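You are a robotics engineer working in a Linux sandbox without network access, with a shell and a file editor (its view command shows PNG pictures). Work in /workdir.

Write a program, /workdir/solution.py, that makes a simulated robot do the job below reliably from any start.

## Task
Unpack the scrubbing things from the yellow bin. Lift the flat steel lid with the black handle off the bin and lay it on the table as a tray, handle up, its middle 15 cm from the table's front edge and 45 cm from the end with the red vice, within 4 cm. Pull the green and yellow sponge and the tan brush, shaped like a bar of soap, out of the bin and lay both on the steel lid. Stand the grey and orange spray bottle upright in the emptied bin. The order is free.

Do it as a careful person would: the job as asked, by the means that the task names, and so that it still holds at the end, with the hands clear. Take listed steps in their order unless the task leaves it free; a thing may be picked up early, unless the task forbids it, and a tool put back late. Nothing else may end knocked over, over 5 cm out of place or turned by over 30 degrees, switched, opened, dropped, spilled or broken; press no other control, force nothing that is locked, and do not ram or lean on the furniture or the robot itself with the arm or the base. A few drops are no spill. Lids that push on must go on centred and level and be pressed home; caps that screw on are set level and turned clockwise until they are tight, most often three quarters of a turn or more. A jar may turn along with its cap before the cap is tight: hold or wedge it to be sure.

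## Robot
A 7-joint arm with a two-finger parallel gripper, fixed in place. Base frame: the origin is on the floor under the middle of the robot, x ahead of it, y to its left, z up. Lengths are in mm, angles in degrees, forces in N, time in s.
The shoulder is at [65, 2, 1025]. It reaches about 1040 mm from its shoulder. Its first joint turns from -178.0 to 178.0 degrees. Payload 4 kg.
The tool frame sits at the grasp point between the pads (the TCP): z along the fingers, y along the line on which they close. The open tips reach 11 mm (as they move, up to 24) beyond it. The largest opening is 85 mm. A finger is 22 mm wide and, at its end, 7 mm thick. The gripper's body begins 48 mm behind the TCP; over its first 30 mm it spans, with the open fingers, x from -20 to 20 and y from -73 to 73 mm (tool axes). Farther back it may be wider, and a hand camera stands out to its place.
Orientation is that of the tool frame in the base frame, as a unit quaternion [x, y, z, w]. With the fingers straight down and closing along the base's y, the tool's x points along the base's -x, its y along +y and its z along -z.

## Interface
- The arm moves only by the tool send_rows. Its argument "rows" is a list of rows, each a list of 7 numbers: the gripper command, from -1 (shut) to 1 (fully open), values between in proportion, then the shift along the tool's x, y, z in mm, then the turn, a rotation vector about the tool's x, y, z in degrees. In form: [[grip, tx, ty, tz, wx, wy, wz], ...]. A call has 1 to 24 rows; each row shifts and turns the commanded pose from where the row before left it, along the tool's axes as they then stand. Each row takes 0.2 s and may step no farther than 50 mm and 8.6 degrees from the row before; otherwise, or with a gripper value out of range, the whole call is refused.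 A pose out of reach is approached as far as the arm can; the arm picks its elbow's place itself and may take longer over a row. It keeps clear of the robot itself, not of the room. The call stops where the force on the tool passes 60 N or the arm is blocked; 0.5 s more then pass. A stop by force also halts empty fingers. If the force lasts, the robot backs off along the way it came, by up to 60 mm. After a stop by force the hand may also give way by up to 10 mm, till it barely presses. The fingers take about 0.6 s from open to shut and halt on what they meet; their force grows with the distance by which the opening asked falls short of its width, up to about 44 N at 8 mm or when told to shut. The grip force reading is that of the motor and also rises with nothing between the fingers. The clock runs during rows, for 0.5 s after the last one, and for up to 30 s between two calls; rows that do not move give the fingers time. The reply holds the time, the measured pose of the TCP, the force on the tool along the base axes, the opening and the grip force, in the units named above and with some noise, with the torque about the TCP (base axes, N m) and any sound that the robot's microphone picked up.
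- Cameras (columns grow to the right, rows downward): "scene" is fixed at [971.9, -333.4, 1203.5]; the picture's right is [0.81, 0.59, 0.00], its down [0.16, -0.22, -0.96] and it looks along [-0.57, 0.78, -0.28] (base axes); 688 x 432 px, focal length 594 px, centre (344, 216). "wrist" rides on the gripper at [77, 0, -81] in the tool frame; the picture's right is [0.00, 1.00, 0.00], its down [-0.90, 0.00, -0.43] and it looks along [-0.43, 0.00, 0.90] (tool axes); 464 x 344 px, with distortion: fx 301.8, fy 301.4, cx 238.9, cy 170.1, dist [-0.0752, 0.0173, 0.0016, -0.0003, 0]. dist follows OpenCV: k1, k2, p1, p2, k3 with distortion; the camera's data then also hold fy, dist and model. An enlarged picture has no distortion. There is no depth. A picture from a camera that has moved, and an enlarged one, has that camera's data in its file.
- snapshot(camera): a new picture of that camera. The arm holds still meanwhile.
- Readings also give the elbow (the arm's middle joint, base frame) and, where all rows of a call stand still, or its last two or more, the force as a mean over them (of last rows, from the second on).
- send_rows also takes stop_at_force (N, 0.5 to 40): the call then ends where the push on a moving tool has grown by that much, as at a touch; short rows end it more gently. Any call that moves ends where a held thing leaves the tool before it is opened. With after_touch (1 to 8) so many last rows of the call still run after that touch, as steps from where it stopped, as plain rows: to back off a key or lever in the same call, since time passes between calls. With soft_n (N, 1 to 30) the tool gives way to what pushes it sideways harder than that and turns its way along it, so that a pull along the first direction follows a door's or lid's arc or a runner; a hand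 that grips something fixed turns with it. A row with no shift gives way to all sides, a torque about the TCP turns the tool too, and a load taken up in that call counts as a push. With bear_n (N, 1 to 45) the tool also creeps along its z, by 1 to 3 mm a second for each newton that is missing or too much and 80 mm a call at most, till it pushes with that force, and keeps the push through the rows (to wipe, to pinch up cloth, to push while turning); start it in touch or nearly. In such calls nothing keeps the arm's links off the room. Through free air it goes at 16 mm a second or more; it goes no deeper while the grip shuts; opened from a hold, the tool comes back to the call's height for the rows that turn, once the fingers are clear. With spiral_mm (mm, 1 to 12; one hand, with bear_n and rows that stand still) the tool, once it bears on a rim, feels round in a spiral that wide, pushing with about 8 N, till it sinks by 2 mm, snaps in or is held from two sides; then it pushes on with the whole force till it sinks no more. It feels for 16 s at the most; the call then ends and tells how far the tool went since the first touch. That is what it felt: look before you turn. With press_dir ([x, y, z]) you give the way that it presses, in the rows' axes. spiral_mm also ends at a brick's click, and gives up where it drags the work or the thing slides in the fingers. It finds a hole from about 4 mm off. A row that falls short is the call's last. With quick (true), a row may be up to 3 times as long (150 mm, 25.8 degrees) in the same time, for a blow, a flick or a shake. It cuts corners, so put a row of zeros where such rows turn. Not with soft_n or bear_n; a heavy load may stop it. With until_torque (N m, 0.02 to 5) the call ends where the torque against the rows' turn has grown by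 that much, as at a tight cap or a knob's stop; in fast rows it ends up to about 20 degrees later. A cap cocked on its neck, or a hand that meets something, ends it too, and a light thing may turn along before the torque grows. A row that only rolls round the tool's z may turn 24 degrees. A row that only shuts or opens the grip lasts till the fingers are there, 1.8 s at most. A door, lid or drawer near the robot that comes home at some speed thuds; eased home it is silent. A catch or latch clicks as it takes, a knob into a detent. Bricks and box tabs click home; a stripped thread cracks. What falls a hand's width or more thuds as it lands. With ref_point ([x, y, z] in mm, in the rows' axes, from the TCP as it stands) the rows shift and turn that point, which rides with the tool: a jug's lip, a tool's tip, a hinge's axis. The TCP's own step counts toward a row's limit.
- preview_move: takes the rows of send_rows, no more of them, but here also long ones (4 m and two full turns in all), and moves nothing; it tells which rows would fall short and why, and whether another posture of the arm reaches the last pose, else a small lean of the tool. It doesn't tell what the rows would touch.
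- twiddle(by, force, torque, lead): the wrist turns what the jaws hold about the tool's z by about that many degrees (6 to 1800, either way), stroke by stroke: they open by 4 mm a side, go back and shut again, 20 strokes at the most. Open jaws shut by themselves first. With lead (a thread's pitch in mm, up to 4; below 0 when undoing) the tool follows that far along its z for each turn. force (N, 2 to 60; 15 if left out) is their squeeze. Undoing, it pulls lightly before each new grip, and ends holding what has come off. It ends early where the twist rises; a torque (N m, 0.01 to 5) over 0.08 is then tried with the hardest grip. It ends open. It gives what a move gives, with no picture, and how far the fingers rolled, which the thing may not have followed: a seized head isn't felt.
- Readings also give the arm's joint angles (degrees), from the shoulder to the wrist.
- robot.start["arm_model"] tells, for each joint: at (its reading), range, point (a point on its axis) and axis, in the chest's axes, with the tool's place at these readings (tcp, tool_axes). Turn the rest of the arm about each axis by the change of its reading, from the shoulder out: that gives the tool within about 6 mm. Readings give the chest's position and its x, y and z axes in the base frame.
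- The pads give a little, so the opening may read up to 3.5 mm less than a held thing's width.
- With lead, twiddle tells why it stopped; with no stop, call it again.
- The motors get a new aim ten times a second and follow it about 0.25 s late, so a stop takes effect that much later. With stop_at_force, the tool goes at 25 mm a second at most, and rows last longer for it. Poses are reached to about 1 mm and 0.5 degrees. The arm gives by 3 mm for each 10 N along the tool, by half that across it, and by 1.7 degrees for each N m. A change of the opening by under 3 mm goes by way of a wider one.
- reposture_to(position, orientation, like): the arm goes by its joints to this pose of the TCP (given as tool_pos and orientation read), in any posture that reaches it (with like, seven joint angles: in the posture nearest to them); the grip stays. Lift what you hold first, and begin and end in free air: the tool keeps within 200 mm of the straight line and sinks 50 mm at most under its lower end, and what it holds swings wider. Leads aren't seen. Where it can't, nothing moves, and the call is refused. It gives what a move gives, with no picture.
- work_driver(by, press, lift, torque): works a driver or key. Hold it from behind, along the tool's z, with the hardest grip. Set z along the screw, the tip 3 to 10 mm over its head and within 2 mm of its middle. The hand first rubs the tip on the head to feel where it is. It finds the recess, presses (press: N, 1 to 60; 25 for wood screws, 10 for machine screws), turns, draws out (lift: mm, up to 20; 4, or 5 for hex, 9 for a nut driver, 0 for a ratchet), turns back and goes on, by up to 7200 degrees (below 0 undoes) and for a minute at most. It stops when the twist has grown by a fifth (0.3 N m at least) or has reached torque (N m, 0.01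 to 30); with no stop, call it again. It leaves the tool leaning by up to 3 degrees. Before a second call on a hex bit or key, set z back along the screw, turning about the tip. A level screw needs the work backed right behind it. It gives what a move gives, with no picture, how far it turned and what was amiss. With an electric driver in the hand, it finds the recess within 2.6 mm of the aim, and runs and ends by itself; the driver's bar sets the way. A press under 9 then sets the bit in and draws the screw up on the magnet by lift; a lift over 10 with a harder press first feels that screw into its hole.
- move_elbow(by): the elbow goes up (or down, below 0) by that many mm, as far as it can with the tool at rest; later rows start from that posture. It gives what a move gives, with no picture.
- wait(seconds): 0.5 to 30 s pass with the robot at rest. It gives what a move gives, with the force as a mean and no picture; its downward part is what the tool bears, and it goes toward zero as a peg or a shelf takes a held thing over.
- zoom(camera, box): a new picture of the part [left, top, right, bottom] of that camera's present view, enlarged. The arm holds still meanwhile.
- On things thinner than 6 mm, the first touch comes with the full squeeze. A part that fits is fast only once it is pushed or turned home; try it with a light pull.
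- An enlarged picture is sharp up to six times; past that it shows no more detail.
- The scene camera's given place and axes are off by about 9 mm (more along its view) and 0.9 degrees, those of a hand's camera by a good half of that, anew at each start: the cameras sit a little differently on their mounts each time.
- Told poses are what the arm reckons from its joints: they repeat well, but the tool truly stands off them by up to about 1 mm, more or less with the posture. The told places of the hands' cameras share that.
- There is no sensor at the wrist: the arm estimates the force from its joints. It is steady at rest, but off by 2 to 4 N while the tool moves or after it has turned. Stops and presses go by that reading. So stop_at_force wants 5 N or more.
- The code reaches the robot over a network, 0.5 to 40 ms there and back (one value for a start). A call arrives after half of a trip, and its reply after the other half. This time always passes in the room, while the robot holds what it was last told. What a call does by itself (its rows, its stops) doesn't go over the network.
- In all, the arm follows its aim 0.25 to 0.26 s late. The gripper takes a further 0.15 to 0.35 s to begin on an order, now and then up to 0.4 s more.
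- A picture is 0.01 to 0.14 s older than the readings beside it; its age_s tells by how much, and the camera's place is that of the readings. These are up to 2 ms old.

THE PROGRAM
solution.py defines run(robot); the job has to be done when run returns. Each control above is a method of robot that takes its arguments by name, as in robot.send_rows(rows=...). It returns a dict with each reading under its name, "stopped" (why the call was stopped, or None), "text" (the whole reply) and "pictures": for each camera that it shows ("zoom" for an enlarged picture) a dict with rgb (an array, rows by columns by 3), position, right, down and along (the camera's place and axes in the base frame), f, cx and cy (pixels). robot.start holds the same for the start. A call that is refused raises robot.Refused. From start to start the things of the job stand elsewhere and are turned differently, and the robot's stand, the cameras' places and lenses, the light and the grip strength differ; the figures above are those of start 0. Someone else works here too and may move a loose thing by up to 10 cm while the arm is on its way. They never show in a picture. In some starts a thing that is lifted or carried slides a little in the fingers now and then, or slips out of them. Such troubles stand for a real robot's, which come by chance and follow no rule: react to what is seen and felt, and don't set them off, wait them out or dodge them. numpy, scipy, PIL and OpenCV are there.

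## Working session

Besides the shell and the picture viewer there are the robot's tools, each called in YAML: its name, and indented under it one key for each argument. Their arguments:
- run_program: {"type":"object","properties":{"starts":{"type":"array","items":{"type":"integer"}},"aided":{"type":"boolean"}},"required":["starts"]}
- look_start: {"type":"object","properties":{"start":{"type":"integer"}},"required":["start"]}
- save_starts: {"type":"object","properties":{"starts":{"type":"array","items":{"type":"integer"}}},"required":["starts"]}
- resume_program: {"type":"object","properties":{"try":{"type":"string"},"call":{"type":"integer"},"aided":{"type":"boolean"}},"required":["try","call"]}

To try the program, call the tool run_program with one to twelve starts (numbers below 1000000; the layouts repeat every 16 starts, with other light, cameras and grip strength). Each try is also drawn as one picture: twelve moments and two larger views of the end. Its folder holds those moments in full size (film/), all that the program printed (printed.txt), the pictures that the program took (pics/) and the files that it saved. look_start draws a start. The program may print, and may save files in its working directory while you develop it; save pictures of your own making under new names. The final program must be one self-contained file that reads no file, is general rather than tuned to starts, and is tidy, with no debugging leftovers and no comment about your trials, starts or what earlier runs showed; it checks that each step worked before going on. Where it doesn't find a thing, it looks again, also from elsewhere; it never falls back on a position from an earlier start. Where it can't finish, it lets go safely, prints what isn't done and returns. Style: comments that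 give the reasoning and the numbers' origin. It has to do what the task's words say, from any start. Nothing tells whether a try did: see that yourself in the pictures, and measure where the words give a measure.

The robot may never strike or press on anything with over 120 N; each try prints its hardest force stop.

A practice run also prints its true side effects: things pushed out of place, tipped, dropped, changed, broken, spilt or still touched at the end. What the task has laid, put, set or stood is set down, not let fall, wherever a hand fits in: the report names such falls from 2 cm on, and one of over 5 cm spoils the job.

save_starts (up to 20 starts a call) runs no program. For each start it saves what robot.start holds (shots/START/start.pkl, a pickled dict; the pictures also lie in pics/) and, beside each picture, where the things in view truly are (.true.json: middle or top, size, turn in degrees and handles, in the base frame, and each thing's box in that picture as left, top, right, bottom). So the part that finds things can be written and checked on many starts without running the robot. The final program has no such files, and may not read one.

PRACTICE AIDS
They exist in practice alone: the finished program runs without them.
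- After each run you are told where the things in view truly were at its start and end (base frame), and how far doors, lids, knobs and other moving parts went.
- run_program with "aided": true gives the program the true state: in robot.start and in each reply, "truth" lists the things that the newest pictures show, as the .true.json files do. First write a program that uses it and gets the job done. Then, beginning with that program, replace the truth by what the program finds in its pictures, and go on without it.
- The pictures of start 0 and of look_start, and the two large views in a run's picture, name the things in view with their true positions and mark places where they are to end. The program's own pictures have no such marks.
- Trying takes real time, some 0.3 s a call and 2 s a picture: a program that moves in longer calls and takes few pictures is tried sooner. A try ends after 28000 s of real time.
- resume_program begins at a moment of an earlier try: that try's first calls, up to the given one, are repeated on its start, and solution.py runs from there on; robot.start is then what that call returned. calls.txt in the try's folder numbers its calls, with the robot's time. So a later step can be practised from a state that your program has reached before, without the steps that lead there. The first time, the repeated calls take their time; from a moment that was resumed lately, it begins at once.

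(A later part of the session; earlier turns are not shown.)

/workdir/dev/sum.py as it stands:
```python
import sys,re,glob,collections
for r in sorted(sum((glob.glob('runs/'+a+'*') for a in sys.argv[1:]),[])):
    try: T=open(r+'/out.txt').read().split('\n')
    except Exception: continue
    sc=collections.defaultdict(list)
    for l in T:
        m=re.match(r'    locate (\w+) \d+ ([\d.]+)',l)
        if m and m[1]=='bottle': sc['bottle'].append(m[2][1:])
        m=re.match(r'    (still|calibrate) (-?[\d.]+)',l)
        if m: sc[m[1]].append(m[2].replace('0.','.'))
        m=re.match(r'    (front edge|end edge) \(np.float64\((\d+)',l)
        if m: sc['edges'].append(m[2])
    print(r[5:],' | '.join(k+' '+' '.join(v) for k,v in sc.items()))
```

View /workdir/tmp/a.png

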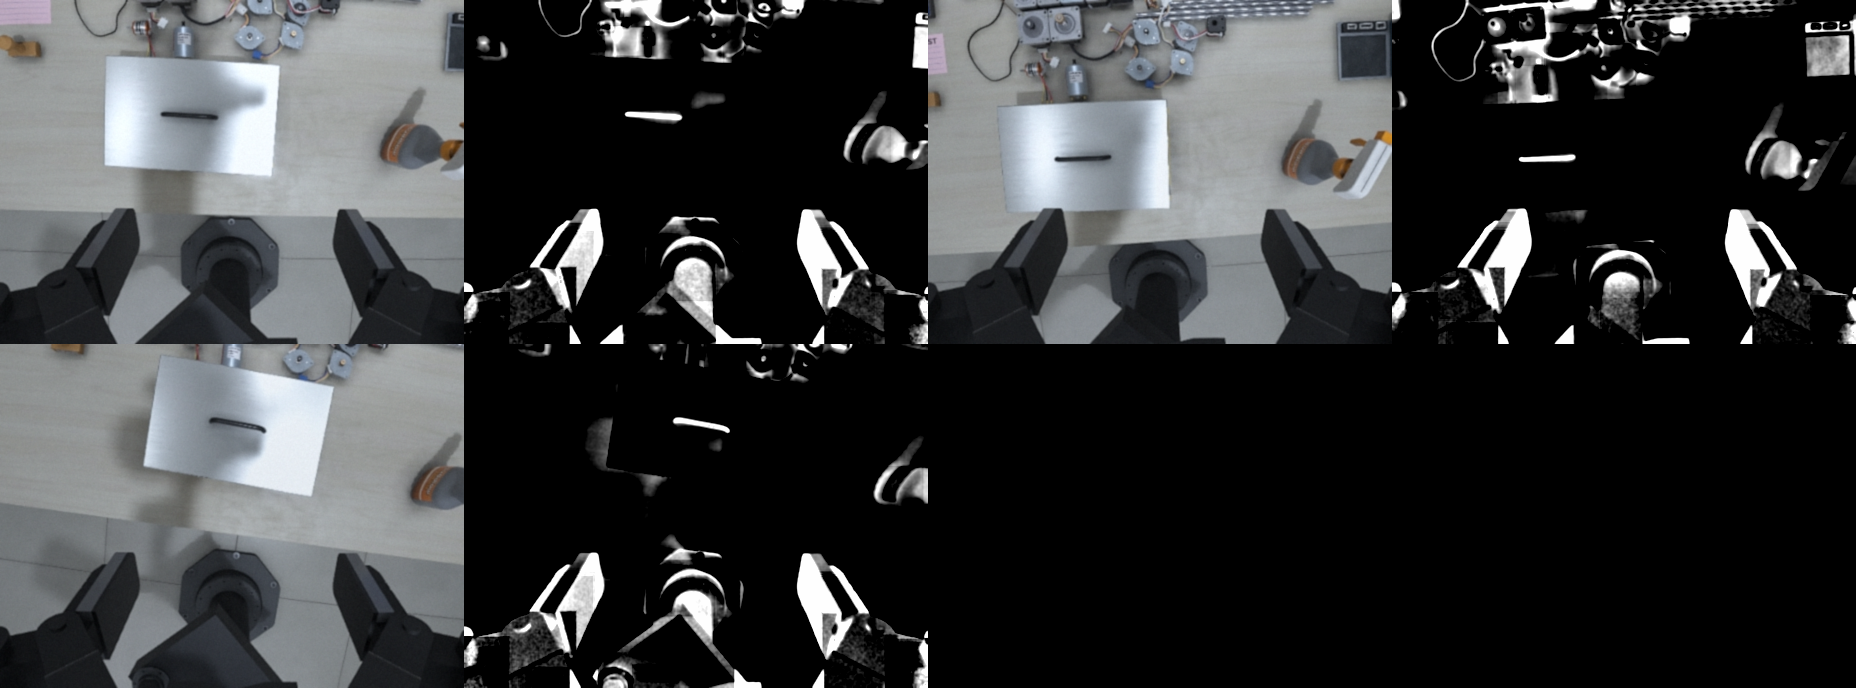

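```bash
cd /workdir && grep "SHORT\|ELBOW" runs/014*/out.txt | sed 's/runs.014_//; s/.out.txt//' | cut -c1-250 | head -30; python3 dev/sum.py 014 | cut -c1-170; grep -h "truth sponge" runs/014_start1[458]/out.txt | cut -c1-120 | awk 'NR%6==2'; head -30 runs/014_start18/calls.txt | cut -c1-120 | tail -3
```

```text
start11:  SHORT [104.3  33.3 854.8] [36.9 95.   0. ] [ 108.5  414.9 1035.5] [68.9 44.5  0.3] [138.  78. 150. 133. -81. 108.  66.] .0] out of reach, approached as far as the arm can: row 7 (row 7: the arm would meet the robot's body; short by 9.0 mm a
start11:  #56 ELBOW [108.8, 415.2, 1035.7] [138  78 150 132 -81 108  66] 
start11:  SHORT [104.3  33.3 854.8] [36.9 95.   0. ] [ 108.8  415.2 1035.8] [68.9 44.1  0.1] [138.  78. 150. 132. -81. 108.  66.] .0] out of reach, approached as far as the arm can: row 1 (row 1: the arm would meet the robot's body; short by 11.0 mm 
start11:  SHORT [ 233.3  327.6 1126.1] [-11.2  43.    0. ] [ 249.5  309.1 1126.5] [-2.8 43.3 -0.2] [ -64.   -4. -151.  104.   43.   78. -102.]  out of reach, approached as far as the arm can: row 14 (row 14: the arm would meet the robot's body; short
start11:  #94 ELBOW [249.5, 309.1, 1126.5] [ -64   -4 -151  104   43   78 -102] 
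start11:  SHORT [ 233.3  327.6 1126.1] [-11.2  43.    0. ] [ 249.6  309.  1126.5] [-2.7 43.2 -0.3] [ -64.   -4. -151.  104.   43.   78. -102.]  out of reach, approached as far as the arm can: row 2 (row 2: the arm would meet the robot's body; short b
start11:  SHORT [ 107.5  580.1 1249.2] [85.3 18.   0. ] [ 203.4  398.3 1166.8] [26.2 34.8 -0.1] [ -62.   -2. -149.   93.   31.   70.  -68.] out of reach, approached as far as the arm can: row 6 (row 6: the arm would meet the robot's body; short by 19
start11:  #98 ELBOW [203.6, 398.2, 1166.6] [ -62   -2 -149   93   31   70  -68] 
start11:  SHORT [ 107.5  580.1 1249.2] [85.3 18.   0. ] [ 203.6  398.2 1166.7] [26.  34.7 -0. ] [ -62.   -2. -149.   93.   31.   70.  -68.] out of reach, approached as far as the arm can: row 1 (row 1: the arm would meet the robot's body; short by 7.
start11:  SHORT [ 249.8  523.5 1126.1] [135.3  43.    0. ] [ 231.7  473.5 1142.5] [91.3 39.6  0.1] [ -78.   -6. -127.   98.  -38.   53.   58.]  out of reach, approached as far as the arm can: row 11 (row 11: the arm would meet the robot's body; short
start11:  #102 ELBOW [231.6, 473.6, 1142.4] [ -78   -6 -127   98  -38   53   58] 
start11:  SHORT [ 167.4  364.5 1250. ] [73.6 48.   0. ] [ 168.   385.1 1230.4] [73.8 43.4 -0. ] [-50. -50. -30. 101. -74. 111.  66.] .0] out of reach, approached as far as the arm can: row 7 (row 7: the arm would meet the robot's body; short by 19.0 
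start11:  #110 ELBOW [168.1, 385.2, 1230.4] [-50 -50 -30 101 -74 111  66] 
start11:  SHORT [ 167.4  364.5 1250. ] [73.6 48.   0. ] [ 167.2  370.7 1244.3] [73.6 46.6 -0.3] [-53. -51. -24. 103. -77. 117.  70.] .1] out of reach, approached as far as the arm can: row 1 (row 1: the arm would meet the robot's body; short by 8.0 m
start11:  SHORT [  73.3  379.8 1250. ] [88. 48.  0.] [ 229.8  253.4 1250. ] [55.3 48.2  0.1] [-61. -47. -12. 108. -65. 117.  76.] 2] out of reach, approached as far as the arm can: row 9 (row 9: the arm would meet the robot's body; short by 25.0 mm a
start11:  #118 ELBOW [230.2, 253.2, 1250.0] [-61 -47 -12 108 -65 117  76] 
start11:  SHORT [  73.3  379.8 1250. ] [88. 48.  0.] [ 230.2  253.2 1250. ] [55.3 48.2  0.2] [-61. -47. -12. 108. -65. 117.  76.] 1] out of reach, approached as far as the arm can: row 1 (row 1: the arm would meet the robot's body; short by 9.0 mm an
start11:  SHORT [  73.3  379.8 1250. ] [88. 48.  0.] [ 230.2  253.2 1249.9] [55.3 48.2  0.2] [-61. -47. -12. 108. -65. 117.  76.] 1] out of reach, approached as far as the arm can: row 1 (row 1: the arm would meet the robot's body; short by 9.0 mm an
start11:  #122 ELBOW [230.2, 253.2, 1250.0] [-61 -47 -12 108 -65 117  76] 
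start11:  SHORT [  73.3  379.8 1250. ] [88. 48.  0.] [ 230.2  253.2 1250. ] [55.3 48.2  0.2] [-61. -47. -12. 108. -65. 117.  76.] 1] out of reach, approached as far as the arm can: row 1 (row 1: the arm would meet the robot's body; short by 9.0 mm an
start12:  SHORT [ 99.4  40.3 854.8] [45.6 95.   0. ] [ 143.   340.7 1020.1] [64.7 48.9  0.1] [ 40. -20. -38. 145.  17.   3. -34.] 8] out of reach, approached as far as the arm can: row 8 (row 8: joint 4 at its end (1 is at the shoulder); short by 20.
start12:  #53 ELBOW [143.0, 341.2, 1020.0] [ 50 -17 -33 145  60   7 -78] 
start12:  SHORT [ 99.4  40.3 854.8] [45.6 95.   0. ] [ 142.9  341.2 1020.2] [64.8 48.9  0. ] [ 50. -18. -33. 145.  60.   7. -78.] .1] out of reach, approached as far as the arm can: row 1 (row 1: joint 4 at its end (1 is at the shoulder); short by 11
start12:  SHORT [ 98.8  42.4 854.8] [47.6 95.   0. ] [ 143.4  343.3 1019.6] [66.  48.9  0.2] [ 43. -18. -36. 145.  24.   3. -39.] 8] out of reach, approached as far as the arm can: row 8 (row 8: joint 4 at its end (1 is at the shoulder); short by 22.
start12:  #76 ELBOW [143.5, 343.6, 1019.7] [ 43 -18 -35 145  24   3 -39] 
start12:  SHORT [ 98.8  42.4 854.8] [47.6 95.   0. ] [ 142.7  342.7 1019.8] [66.  48.8  0.2] [ 43. -18. -35. 145.  23.   3. -39.] 9] out of reach, approached as far as the arm can: row 1 (row 1: joint 4 at its end (1 is at the shoulder); short by 10.
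start12:  SHORT [ 99.1  42.8 854.8] [47.6 95.   0. ] [ 143.3  342.3 1020.2] [65.8 48.8 -0.2] [ 44. -18. -35. 145.  33.   4. -48.] 0] out of reach, approached as far as the arm can: row 8 (row 8: joint 4 at its end (1 is at the shoulder); short by 21.
start12:  #106 ELBOW [143.2, 342.4, 1020.1] [ 44 -18 -35 145  33   4 -48] 
start12:  SHORT [ 99.1  42.8 854.8] [47.6 95.   0. ] [ 143.2  342.4 1020.1] [65.9 48.7 -0.2] [ 44. -18. -35. 145.  33.   4. -48.] 9] out of reach, approached as far as the arm can: row 1 (row 1: joint 4 at its end (1 is at the shoulder); short by 10.
start12:  SHORT [ 99.8  43.5 854.8] [47.6 95.   0. ] [ 103.3  367.  1013.9] [69.6 49.8  0.2] [  83.   -9.  -18.  145.   92.   21. -115.] ] out of reach, approached as far as the arm can: row 9 (row 9: joint 4 at its end (1 is at the shoulder); short 
014_start11 calibrate .78 | edges 1018 666 412 | bottle .48 .52 .33 .08 .08 .43 | still .50 .44 .76 .69
014_start12 calibrate .81 | edges 1114 470 402 | bottle .55 .52 .14 .05 .51 .51 .39 | still .50 .46 .81 .62 .85 .69 .67 .36 .36
014_start13 
014_start14 calibrate .87 | edges 1242 698 400 | bottle .51 .45 .13 .08 .43 .43 .32 | still .50 .43 .81 .68 .66 .49 .33 .27
014_start15 calibrate .82 | edges 1162 751 410 | bottle .00 .41 .42 .08 .07 .44 .44 .35 | still .50 .50 .80 .67 .76 .28 .26
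014_start18 calibrate .84 | edges 1192 712 414 | bottle .00 .45 .51 .19 .07 .42 .40 .31 | still .42 .36 .72 .66 .76 .28 .26
014_start2 calibrate .85 | edges 1356 711 434 | bottle .00 .53 .45 .15 .15 .42 | still .40 .39 .73 .66
014_start26 calibrate .80 | edges 1028 594 410 | bottle .00 .51 .45 .08 .08 .42 .41 .32 | still .51 .47 .73 .64 .70 .47 .30 .27
      truth sponge [302.0, 426.0, 809.0] -> [303.0, 427.0, 922.0] None None rel [ -8.  -6. -30.]
      truth sponge [445.0, 467.0, 780.0] -> [446.0, 464.0, 810.0] None None rel [ -5. -15. -29.]
      truth sponge [226.0, 628.0, 871.0] -> [227.0, 630.0, 783.0] None None rel [  8.  10. -24.]
      truth sponge [110.0, 706.0, 869.0] -> [111.0, 707.0, 783.0] None None rel [  8.   6. -26.]
28 59.1 s send_rows
29 59.1 s snapshot
30 63.8 s send_rows
```

```bash
cd /workdir && wc -l dev/main.py && sed -n 1,420p dev/main.py
```

```text
1043 dev/main.py
"""Unpack the yellow bin: lid onto the table, brush and sponge onto the lid, bottle into the bin.

The work goes in rounds.  Each round looks at the things afresh and moves the first one that
is not where it belongs, so the same look checks the step before and notices whatever has
slipped or been moved.  Lengths are in mm, angles in degrees, forces in N.
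"""
from collections import Counter, namedtuple
from itertools import product

import cv2
import numpy as np
from scipy.optimize import least_squares
from scipy.spatial.transform import Rotation

UP = np.array([0., 0., 1.])
TABLE = 760                      # height of the table top
RIM, FLOOR = 125, 4              # heights of the bin's rim and of its inner floor
FROM_FRONT, FROM_END = 150, 450  # where the task wants the lid's middle

# Where a thing stands: its origin on the plan, the height of its foot, the heading of its x axis.
Place = namedtuple('Place', 'xy z yaw')
# A tool pose: the TCP, the heading of the tool's x, the fingers' lean toward it, their roll about it.
Pose = namedtuple('Pose', 'p yaw lean roll', defaults=(0,))
# An obstacle: an upright column on a rectangle.
Block = namedtuple('Block', 'xy yaw length width top')


class Setback(Exception):
    """A step did not go as planned; the things have to be looked at again."""


# ---------------------------------------------------------------- geometry

def wrap(angle):
    return (angle + 180) % 360 - 180


def heading(angle):
    return np.array([np.cos(np.radians(angle)), np.sin(np.radians(angle))])


def bearing(vector):
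    return np.degrees(np.arctan2(vector[1], vector[0]))


def distance(a, b):
    return np.linalg.norm(np.subtract(a, b))


def spin(yaw):
    c, s = heading(yaw)
    return np.array([[c, -s, 0], [s, c, 0], [0, 0, 1]])


def to_world(place, points):
    return np.asarray(points) @ spin(place.yaw).T + (*place.xy, place.z)


def to_local(place, points):
    return (np.asarray(points) - (*place.xy, place.z)) @ spin(place.yaw)


def tool_axes(pose):
    (c, s), (a, b) = heading(pose.roll), heading(pose.lean)
    return spin(pose.yaw) @ np.array([[a, 0, b], [-s * b, -c, s * a], [c * b, -s, -c * a]])


def on_tool(pose, points):
    return pose.p + points @ tool_axes(pose).T


def raised(pose, by):
    return pose._replace(p=pose.p + by * UP)


def polyline(corners, step=6):
    corners = np.array(corners, float)
    return np.vstack([np.linspace(a, b, int(distance(a, b) / step) + 2) for a, b in zip(corners, corners[1:])])


def prism(x0, x1, width, z0, z1, radius=0, y=0):
    """The corners of an upright box whose standing edges are rounded."""
    arc = radius * np.array([heading(a) for a in range(0, 360, 30)])
    plan = np.vstack([(x, y + side * (width / 2 - radius)) + arc
                      for x in (x0 + radius, x1 - radius) for side in (-1, 1)])
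    plan = cv2.convexHull(plan.astype('f4'))[:, 0]
    return np.vstack([np.c_[plan, np.full(len(plan), z)] for z in (z0, z1)])


def gaps(points, block):
    """How far each point is from the block; below 0 inside it."""
    out = abs((points[..., :2] - block.xy) @ spin(block.yaw)[:2, :2]) - (block.length / 2, block.width / 2)
    x, y, z = out[..., 0], out[..., 1], points[..., 2] - block.top
    outside = np.sqrt(np.maximum(x, 0) ** 2 + np.maximum(y, 0) ** 2 + np.maximum(z, 0) ** 2)
    return outside + np.minimum(np.maximum(np.maximum(x, y), z), 0)


def clearances(points, blocks):
    return np.array([gaps(points, block).min() for block in blocks] or [1e3])


# ---------------------------------------------------------------- the things and the hand

# size:    length, width and height of what it stands on and takes up
# columns: its solid parts, as (x, y, length, width, height)
# parts:   its coloured parts, as convex solids; the first colour is the one to search for
# marks:   (x, z) of the spots of that colour, from which a search starts
# period:  the turn after which it looks the same
# sure:    the outline agreement (1 is perfect) from which a match is believed
# All sizes are the things' own, in their own axes.
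Thing = namedtuple('Thing', 'size columns parts marks period sure')
THINGS = {
    'lid': Thing((262, 168, 3), [(0, 0, 262, 168, 3), (0, 0, 86, 10, 31)],
                 [('black', prism(-38, 38, 9, 22, 30, 4)), ('black', prism(-44, -34, 9, 3, 25, 4)),
                  ('black', prism(34, 44, 9, 3, 25, 4))], [(0, 22)], 180, 0.6),
    # x points to the low front wall; the back wall has a ledge that juts inward.
    'bin': Thing((235, 150, RIM), [(0, 73, 235, 4, RIM), (0, -73, 235, 4, RIM), (114, 68, 5, 14, RIM),
                                   (114, -68, 5, 14, RIM), (-109, 0, 17, 150, RIM), (114, 0, 7, 150, 69)],
                 [('yellow', prism(-113, 115, 144, 0, 69)), ('yellow', prism(-118, -101, 148, 69, RIM)),
                  ('yellow', prism(-118, 117, 4, 69, RIM, y=72)), ('yellow', prism(-118, 117, 4, 69, RIM, y=-72))],
                 [(0, 100)], 360, 0.5),
    'brush': Thing((95, 36, 34), [(0, 0, 95, 36, 34)], [('tan', prism(-47, 47, 35, 20, 32, 12))],
                   [(0, 28)], 180, 0.5),
    'sponge': Thing((90, 60, 32), [(0, 0, 90, 60, 32)], [('green', prism(-45, 45, 60, 25, 31, 8))],
                    [(0, 28)], 180, 0.5),
    # The origin is on the neck's axis and x points along the nozzle.  Parts: collar, nozzle,
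    # trigger, head, shoulder.
    'bottle': Thing((86, 52, 225), [(0, 0, 86, 52, 125), (9, 0, 96, 34, 225)],
                    [('orange', prism(-17, 17, 34, 163, 183, 16)), ('orange', prism(42, 56, 17, 203, 221)),
                     ('orange', prism(35, 43, 10, 160, 196)),
                     ('white', np.vstack([prism(-38, 30, 24, 195, 212, 3), prism(-28, 42, 24, 203, 224, 3)])),
                     ('grey', np.vstack([prism(-41, 41, 51, 73, 88, 25), prism(-14, 14, 28, 140, 145, 13)]))],
                    [(49, 215), (0, 173)], 360, 0.25),
}
# How each is held: the opening on the way to it, the opening asked when shut, the least and the most that the
# opening reads with it in the grip.  The pads give by up to 3.5 mm, and the sponge is squeezed by a quarter.
Grip = namedtuple('Grip', 'open shut least most')
GRIPS = {'lid': Grip(45, 0, 4, 14), 'brush': Grip(52, 0, 28, 41), 'sponge': Grip(76, 38, 30, 63),
         'bottle': Grip(70, 0, 19, 36)}


def columns(name, place):
    return [Block(to_world(place, (x, y, 0))[:2], place.yaw, length, width, place.z + height)
            for x, y, length, width, height in THINGS[name].columns]


def footprint(name, place):
    x, y = np.array(THINGS[name].size[:2]) / 2
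    return to_world(place, polyline([(x, y, 0), (x, -y, 0), (-x, -y, 0), (-x, y, 0), (x, y, 0)], 10))


def inset(points, name, place):
    """How far the outermost of the points lies inside that thing's outline on the plan."""
    return (np.array(THINGS[name].size[:2]) / 2 - abs(to_local(place, points)[..., :2])).min()


def tip_reach(opening):
    """The tips stand 11 mm past the TCP when open and swing out to 24 mm as they shut."""
    return 24 - 13 * (opening / 85) ** 2.4


def tips_at(point, opening, *angles):
    """The pose that has the fingertips centred over the point, and their lowest corner level with it."""
    pose, reach = Pose(np.zeros(3), *angles), tip_reach(opening)
    tips = on_tool(pose, np.array(list(product((-11, 11), (-opening / 2 - 7, opening / 2 + 7), [reach]))))
    return pose._replace(p=point - np.r_[tips.mean(0)[:2], tips[:, 2].min()])


def hand_points(opening):
    """Points on the hand's skin, in tool axes: fingers, knuckles, camera and other fittings, wrist."""
    tip, half = tip_reach(opening), opening / 2
    finger = polyline([(half, tip), (half + 7, tip), (half + 13, tip - 20), (half + 13, tip - 36)])
    knuckles = polyline([(half + 13, tip - 36), (half + 31, tip - 42), (68, -78), (68, -88)])
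    fittings = [(13, [(38, -112), (66, -91), (90, -80), (99, -104)]), (18, [(-36, -82), (-56, -82), (-56, -122)]),
                (45, [(38, -140), (76, -140), (76, -165)])]
    points = [(x, y, z) for x in (-11, 0, 11) for y, z in finger]
    points += [(x, y, z) for x in (-18, 0, 18) for y, z in knuckles]
    points += [(x, y, z) for y, outline in fittings for x, z in polyline(outline)]
    points += [(*heading(a) * (39 if z > -170 else 47), z) for z in range(-100, -320, -35) for a in range(0, 181, 30)]
    return np.vstack([points, np.multiply(points, (1, -1, 1))])


def finger_solids(opening):
    """Convex solids that enclose, with 4 mm to spare, what the wrist camera sees of the fingers."""
    tip, half = tip_reach(opening) + 4, opening / 2 - 4
    finger = [(half, tip), (half + 15, tip), (half + 21, tip - 24), (half + 21, tip - 46), (half, tip - 46)]
    knuckle = [(half, tip - 38), (half + 39, tip - 40), (72, -70), (8, -70)]
    return [np.array([(x, side * y, z) for x in (-depth, depth) for y, z in outline])
            for side in (-1, 1) for depth, outline in ((15, finger), (22, knuckle))]


# ---------------------------------------------------------------- seeing

# Hue, its spread, least and most saturation, once the table top is balanced to grey.  The brush
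# has a hue of about 31, the bottle's plastic 35 and the bin 46; the limits lie halfway between.
COLOURS = {'yellow': (54, 15.5, 0.2, 2), 'tan': (26, 12, 0.16, 0.64), 'orange': (28, 13, 0.42, 2),
           'green': (135, 45, 0.2, 2), 'red': (0, 14, 0.42, 2)}


def tint(pixels):
    """The usual tint of those pixels that are neither dark nor washed out."""
    pixels = pixels.reshape(-1, 3).astype(float)
    pixels = pixels[(pixels.min(1) > 50) & (pixels.max(1) < 245)]
    return np.median(pixels / pixels[:, 1:2], axis=0)


class Picture:
    """A picture with its camera's geometry, and a mask of the pixels that show the work freely."""

    def __init__(self, shot, cast, mount=np.zeros(6)):
        self.raw = shot['rgb']
        self.told = np.array(shot['position']), np.array([shot['right'], shot['down'], shot['along']]).T
        self.lens = np.array([[shot['f'], 0, shot['cx']], [0, shot.get('fy', shot['f']), shot['cy']], [0, 0, 1.]])
        self.dist = np.array(shot.get('dist', np.zeros(5)), float)
        self.free = np.ones(self.raw.shape[:2], 'f4')
        self.balance(cast)
        self.remount(mount)

    def balance(self, cast):
        self.rgb, self.maps = (self.raw / cast / 255).astype('f4'), {}

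    def remount(self, mount):
        """Correct the told camera pose by a shift and a turn in the camera's own axes."""
        p, axes = self.told
        self.p = p + axes @ mount[:3]
        self.axes = axes @ Rotation.from_rotvec(mount[3:], degrees=True).as_matrix()

    def project(self, points):
        q = (points - self.p) @ self.axes
        # The lens model holds near the picture only; points far off it are just kept outside.
        x, y = (np.clip(q[..., i] / np.maximum(q[..., 2], 1), -1.6, 1.6) for i in (0, 1))
        k1, k2, p1, p2, k3 = self.dist
        r = x * x + y * y
        gain = 1 + r * (k1 + r * (k2 + r * k3)) + 2 * (p1 * y + p2 * x)
        return np.stack([x * gain + p2 * r, y * gain + p1 * r], -1) * self.lens.diagonal()[:2] + self.lens[:2, 2]

    def on_level(self, pixels, z):
        """Where the pixels' rays come down to that height."""
        flat = cv2.undistortPoints(np.array(pixels, float).reshape(-1, 1, 2), self.lens, self.dist)[:, 0]
        rays = np.c_[flat, np.ones(len(flat))] @ self.axes.T
        return self.p + rays * (z - self.p[2]) / np.minimum(rays[:, 2:], -1e-3)

    def sample(self, image, grid):
        return cv2.remap(image, self.project(grid).astype('f4'), None, cv2.INTER_LINEAR)

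    def hide(self, solid):
        cv2.fillConvexPoly(self.free, cv2.convexHull(self.project(solid).astype('i4')), 0)

    def hide_outside(self, bin_place):
        """Keep only what is seen through the bin's top or over its low front wall, or from within it."""
        pixels = np.indices(self.free.shape)[::-1].reshape(2, -1).T
        x, y, _ = to_local(bin_place, self.on_level(pixels, min(self.p[2], bin_place.z + RIM))).T
        self.free *= ((x > -98) & (abs(y) < 68)).reshape(self.free.shape)

    def colour(self, name):
        """For each pixel, from -1 (surely not) to 1 (surely), whether it has that colour."""
        if name not in self.maps:
            hue, saturation, value = cv2.split(cv2.cvtColor(cv2.GaussianBlur(self.rgb, (0, 0), 0.8), cv2.COLOR_RGB2HSV))
            red, _, blue = cv2.split(cv2.GaussianBlur(self.rgb, (0, 0), 1.2))
            # The bottle's plastic is 7 to 10 % bluer than the wood, the floor only 3 to 4 %.
            bluer = (blue - red) / (value + 0.02)
            cool = (bluer - 0.04) / 0.03
            light = value / np.percentile(value, 70)
            if name == 'black':  # thin, and much darker than what is round it
                around = cv2.morphologyEx(value, cv2.MORPH_CLOSE, np.ones((41, 41)))
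                tests = [(0.6 - value / (around + 1e-3)) / 0.15, -self.colour('green')]
            elif name == 'white':
                tests = [np.maximum(cool, (self.raw.min(2) - 240.) / 8), (light - 0.58) / 0.1]
            elif name == 'grey':
                tests = [cool, (0.3 - abs(light - 0.52)) / 0.1]
            elif name == 'wood':
                tests = [-bluer / 0.06, (0.25 - saturation) / 0.05, (light - 0.35) / 0.1]
            else:
                middle, spread, least, most = COLOURS[name]
                tests = [(spread - abs(wrap(hue - middle))) / 4, (saturation - least) / 0.08,
                         (most - saturation) / 0.08, (value - 0.06) / 0.04]
            self.maps[name] = np.clip(np.min(tests, axis=0), -1, 1).astype('f4')
        return self.maps[name]

    def blobs(self, colour, z):
        """The patches of a colour, if they lie at height z: (area in mm2, xy), the largest first."""
        count, _, stats, middles = cv2.connectedComponentsWithStats((self.colour(colour) * self.free > 0).astype('u1'))
        if count < 2:
            return []
        points = self.on_level(middles[1:], z)
        areas = stats[1:, cv2.CC_STAT_AREA] * ((points - self.p) @ self.axes[:, 2] / self.lens[0, 0]) ** 2
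        return [(areas[i], points[i, :2]) for i in np.argsort(-areas) if distance(points[i], self.p) < 2500]

    def outline_match(self, thing, place, band):
        """Draw the thing, and test a band of pixels on both sides of each colour's outline.

        Returns the weight that agrees less that which does not, the weight in view, and all of it.
        """
        solids = sorted(((colour, to_world(place, points)) for colour, points in thing.parts),
                        key=lambda solid: -distance(solid[1].mean(0), self.p))
        drawn = [(colour, self.project(points)) for colour, points in solids]
        pixels = np.vstack([points for _, points in drawn]).astype(int)
        low, high = pixels.min(0) - 2 * band, pixels.max(0) + 2 * band
        if (high < 0).any() or (low > self.free.shape[::-1]).any():
            return np.zeros(3)
        hulls = [(colour, cv2.convexHull(((points - low) * 16).astype('i4'))) for colour, points in drawn]

        def crop(image):
            return cv2.warpAffine(image, np.c_[np.eye(2), -low], tuple(high - low), flags=cv2.INTER_NEAREST)

        total, free = np.zeros(3), crop(self.free)
        for wanted in {colour for colour, _ in hulls}:
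            mask = np.zeros(free.shape, 'u1')
            for colour, hull in hulls:
                cv2.fillConvexPoly(mask, hull, 255 * (colour == wanted), cv2.LINE_AA, 4)
            mask = mask.astype('f4') / 255
            weight = mask - cv2.blur(mask, (2 * band + 1, 2 * band + 1))
            total += (weight * free * crop(self.colour(wanted))).sum(), abs(weight * free).sum(), abs(weight).sum()
        return total


def agreement(thing, place, pictures, band=6):
    """How well the outlines agree, up to 1.  A match that is partly hidden counts for less."""
    match, in_view, whole = np.sum([picture.outline_match(thing, place, band) for picture in pictures], axis=0)
    return match / (np.sqrt(in_view * whole) + 10)


def settle(thing, place, pictures, steps=(8, 4, 2, 1, 0.5)):
    """Shift and turn the place, in ever smaller steps, till the outlines agree best."""
    lever = max(abs(points[:, 0]).max() for _, points in thing.parts)
    for step in steps:
        band = int(max(6, 1.5 * step))
        best = agreement(thing, place, pictures, band)
        for _ in range(12):
            tries = [place._replace(xy=place.xy + step * heading(place.yaw + a)) for a in range(0, 360, 90)]
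            tries += [place._replace(yaw=place.yaw + np.degrees(side * step / lever)) for side in (-1, 1)]
            scores = [agreement(thing, tried, pictures, band) for tried in tries]
            if max(scores) <= best:
                break
            best, place = max(scores), tries[np.argmax(scores)]
    return best, place


def best_first(scored):
    return sorted(scored, key=lambda entry: -entry[0])


def locate(name, pictures, z, believed=None):
    """The best match of a thing that stands at height z: (score, place)."""
    thing, starts, picks = THINGS[name], [], []
    for (x, height), picture in product(thing.marks, pictures):
        for area, xy in picture.blobs(thing.parts[0][0], z + height)[:12]:
            if area > 60:
                turned = [Place(xy - x * heading(yaw), z, yaw) for yaw in range(0, thing.period, 15)]
                starts += best_first((agreement(thing, place, pictures, 12), place) for place in turned)[:4]
    for _, place in best_first(settle(thing, place, pictures, (16, 8, 4)) for _, place in best_first(starts)[:12]):
        if all(distance(place.xy, other.xy) > 10 or abs(wrap(place.yaw - other.yaw)) > 15 for other in picks):
            picks.append(place)
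    if name == 'bin' and picks:  # only the notch tells its front from its back
        picks.insert(1, picks[0]._replace(yaw=picks[0].yaw + 180))
    also = [believed._replace(z=z)] if believed else []
    if name == 'lid':  # a cable can look like the handle, but has no plate round it
        matches = [fit_plate(pictures, place)[:2] for place in picks[:4] + also]
    else:
        matches = [settle(thing, place, pictures) for place in picks[:4] + also]
    return best_first(matches + [(0, None)])[0]


def plate_rim(place, grown=0):
    """Points along the edge of the lid's plate, and their outward normals."""
    length, width, thickness = THINGS['lid'].size
    points, normals = [], []
    for side in (-1, 1):
        for x in np.arange(8 - length / 2, length / 2 - 7, 6):
            points.append((x, side * (width / 2 + grown), thickness))
            normals.append((0, side, 0))
        for y in np.arange(6 - width / 2, width / 2 - 5, 6):
            points.append((side * (length / 2 + grown), y, thickness))
            normals.append((side, 0, 0))
    return to_world(place, points), np.array(normals) @ spin(place.yaw).T


def rim_edges(picture, place, reach):
    """The sharpest change of tone within reach of each rim point: its pixel, which points have one, which show."""
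    points, normals = plate_rim(place)
    lines = points[:, None] + np.arange(-reach - 1, reach + 1.1, 0.5)[:, None] * normals[:, None]
    tones = np.mean([picture.sample(picture.rgb, lines + k * np.cross(UP, normals)[:, None]) for k in (-2, 0, 2)], 0)
    jumps = np.linalg.norm(tones[:, 4:] - tones[:, :-4], axis=2)
    sharpest = jumps.argmax(1)
    showing = picture.sample(picture.free, lines).min(1) > 0.99
    found = showing & (jumps.max(1) > 0.025) & (sharpest > 0) & (sharpest < jumps.shape[1] - 1)
    return picture.project(lines[np.arange(len(lines)), sharpest + 2])[found], found, showing


def fit_plate(pictures, place, calibrate=False):
    """Fit the plate's outline to edges, as bare steel has no colour of its own.

    With calibrate, the camera's mount is fitted too: its error moves with the hand and the lid
    does not, so views from several sides tell the two apart.
    Returns the share of the visible rim that has an edge within 1.5 mm, the place and the mount.
    """
    # Unknowns: x, y, yaw, how much blur widens the plate, and the mount, which is about 5 mm and
    # half a degree off in all.
    spread = np.array([20, 20, 10, 1] + [3, 3, 4, 0.3, 0.3, 0.3] * calibrate)
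    guess = np.r_[place.xy, place.yaw, np.zeros(len(spread) - 3)]

    def misses(x):
        points, normals = plate_rim(Place(x[:2], place.z, x[2]), x[3])
        out = []
        for picture, (pixels, found, _) in zip(pictures, edges):
            if calibrate:
                picture.remount(x[4:])
            if found.any():
                out += list(((picture.on_level(pixels, points[0, 2]) - points[found]) * normals[found]).sum(1))
        return np.array(out)

    fit = guess
    for reach in (12, 6, 3):
        edges = [rim_edges(picture, Place(fit[:2], place.z, fit[2]), reach) for picture in pictures]
        cap = reach / 4  # so that stray edges have little say
        fit = least_squares(lambda x: np.r_[cap * np.tanh(misses(x) / cap) / 1.3, (x - guess) / spread], fit).x
        close = (abs(misses(fit)) < 1.5).sum()
    showing = sum(edge[2].sum() for edge in edges)
    return close / max(showing, 80), Place(fit[:2], place.z, fit[2]), fit[4:]
```

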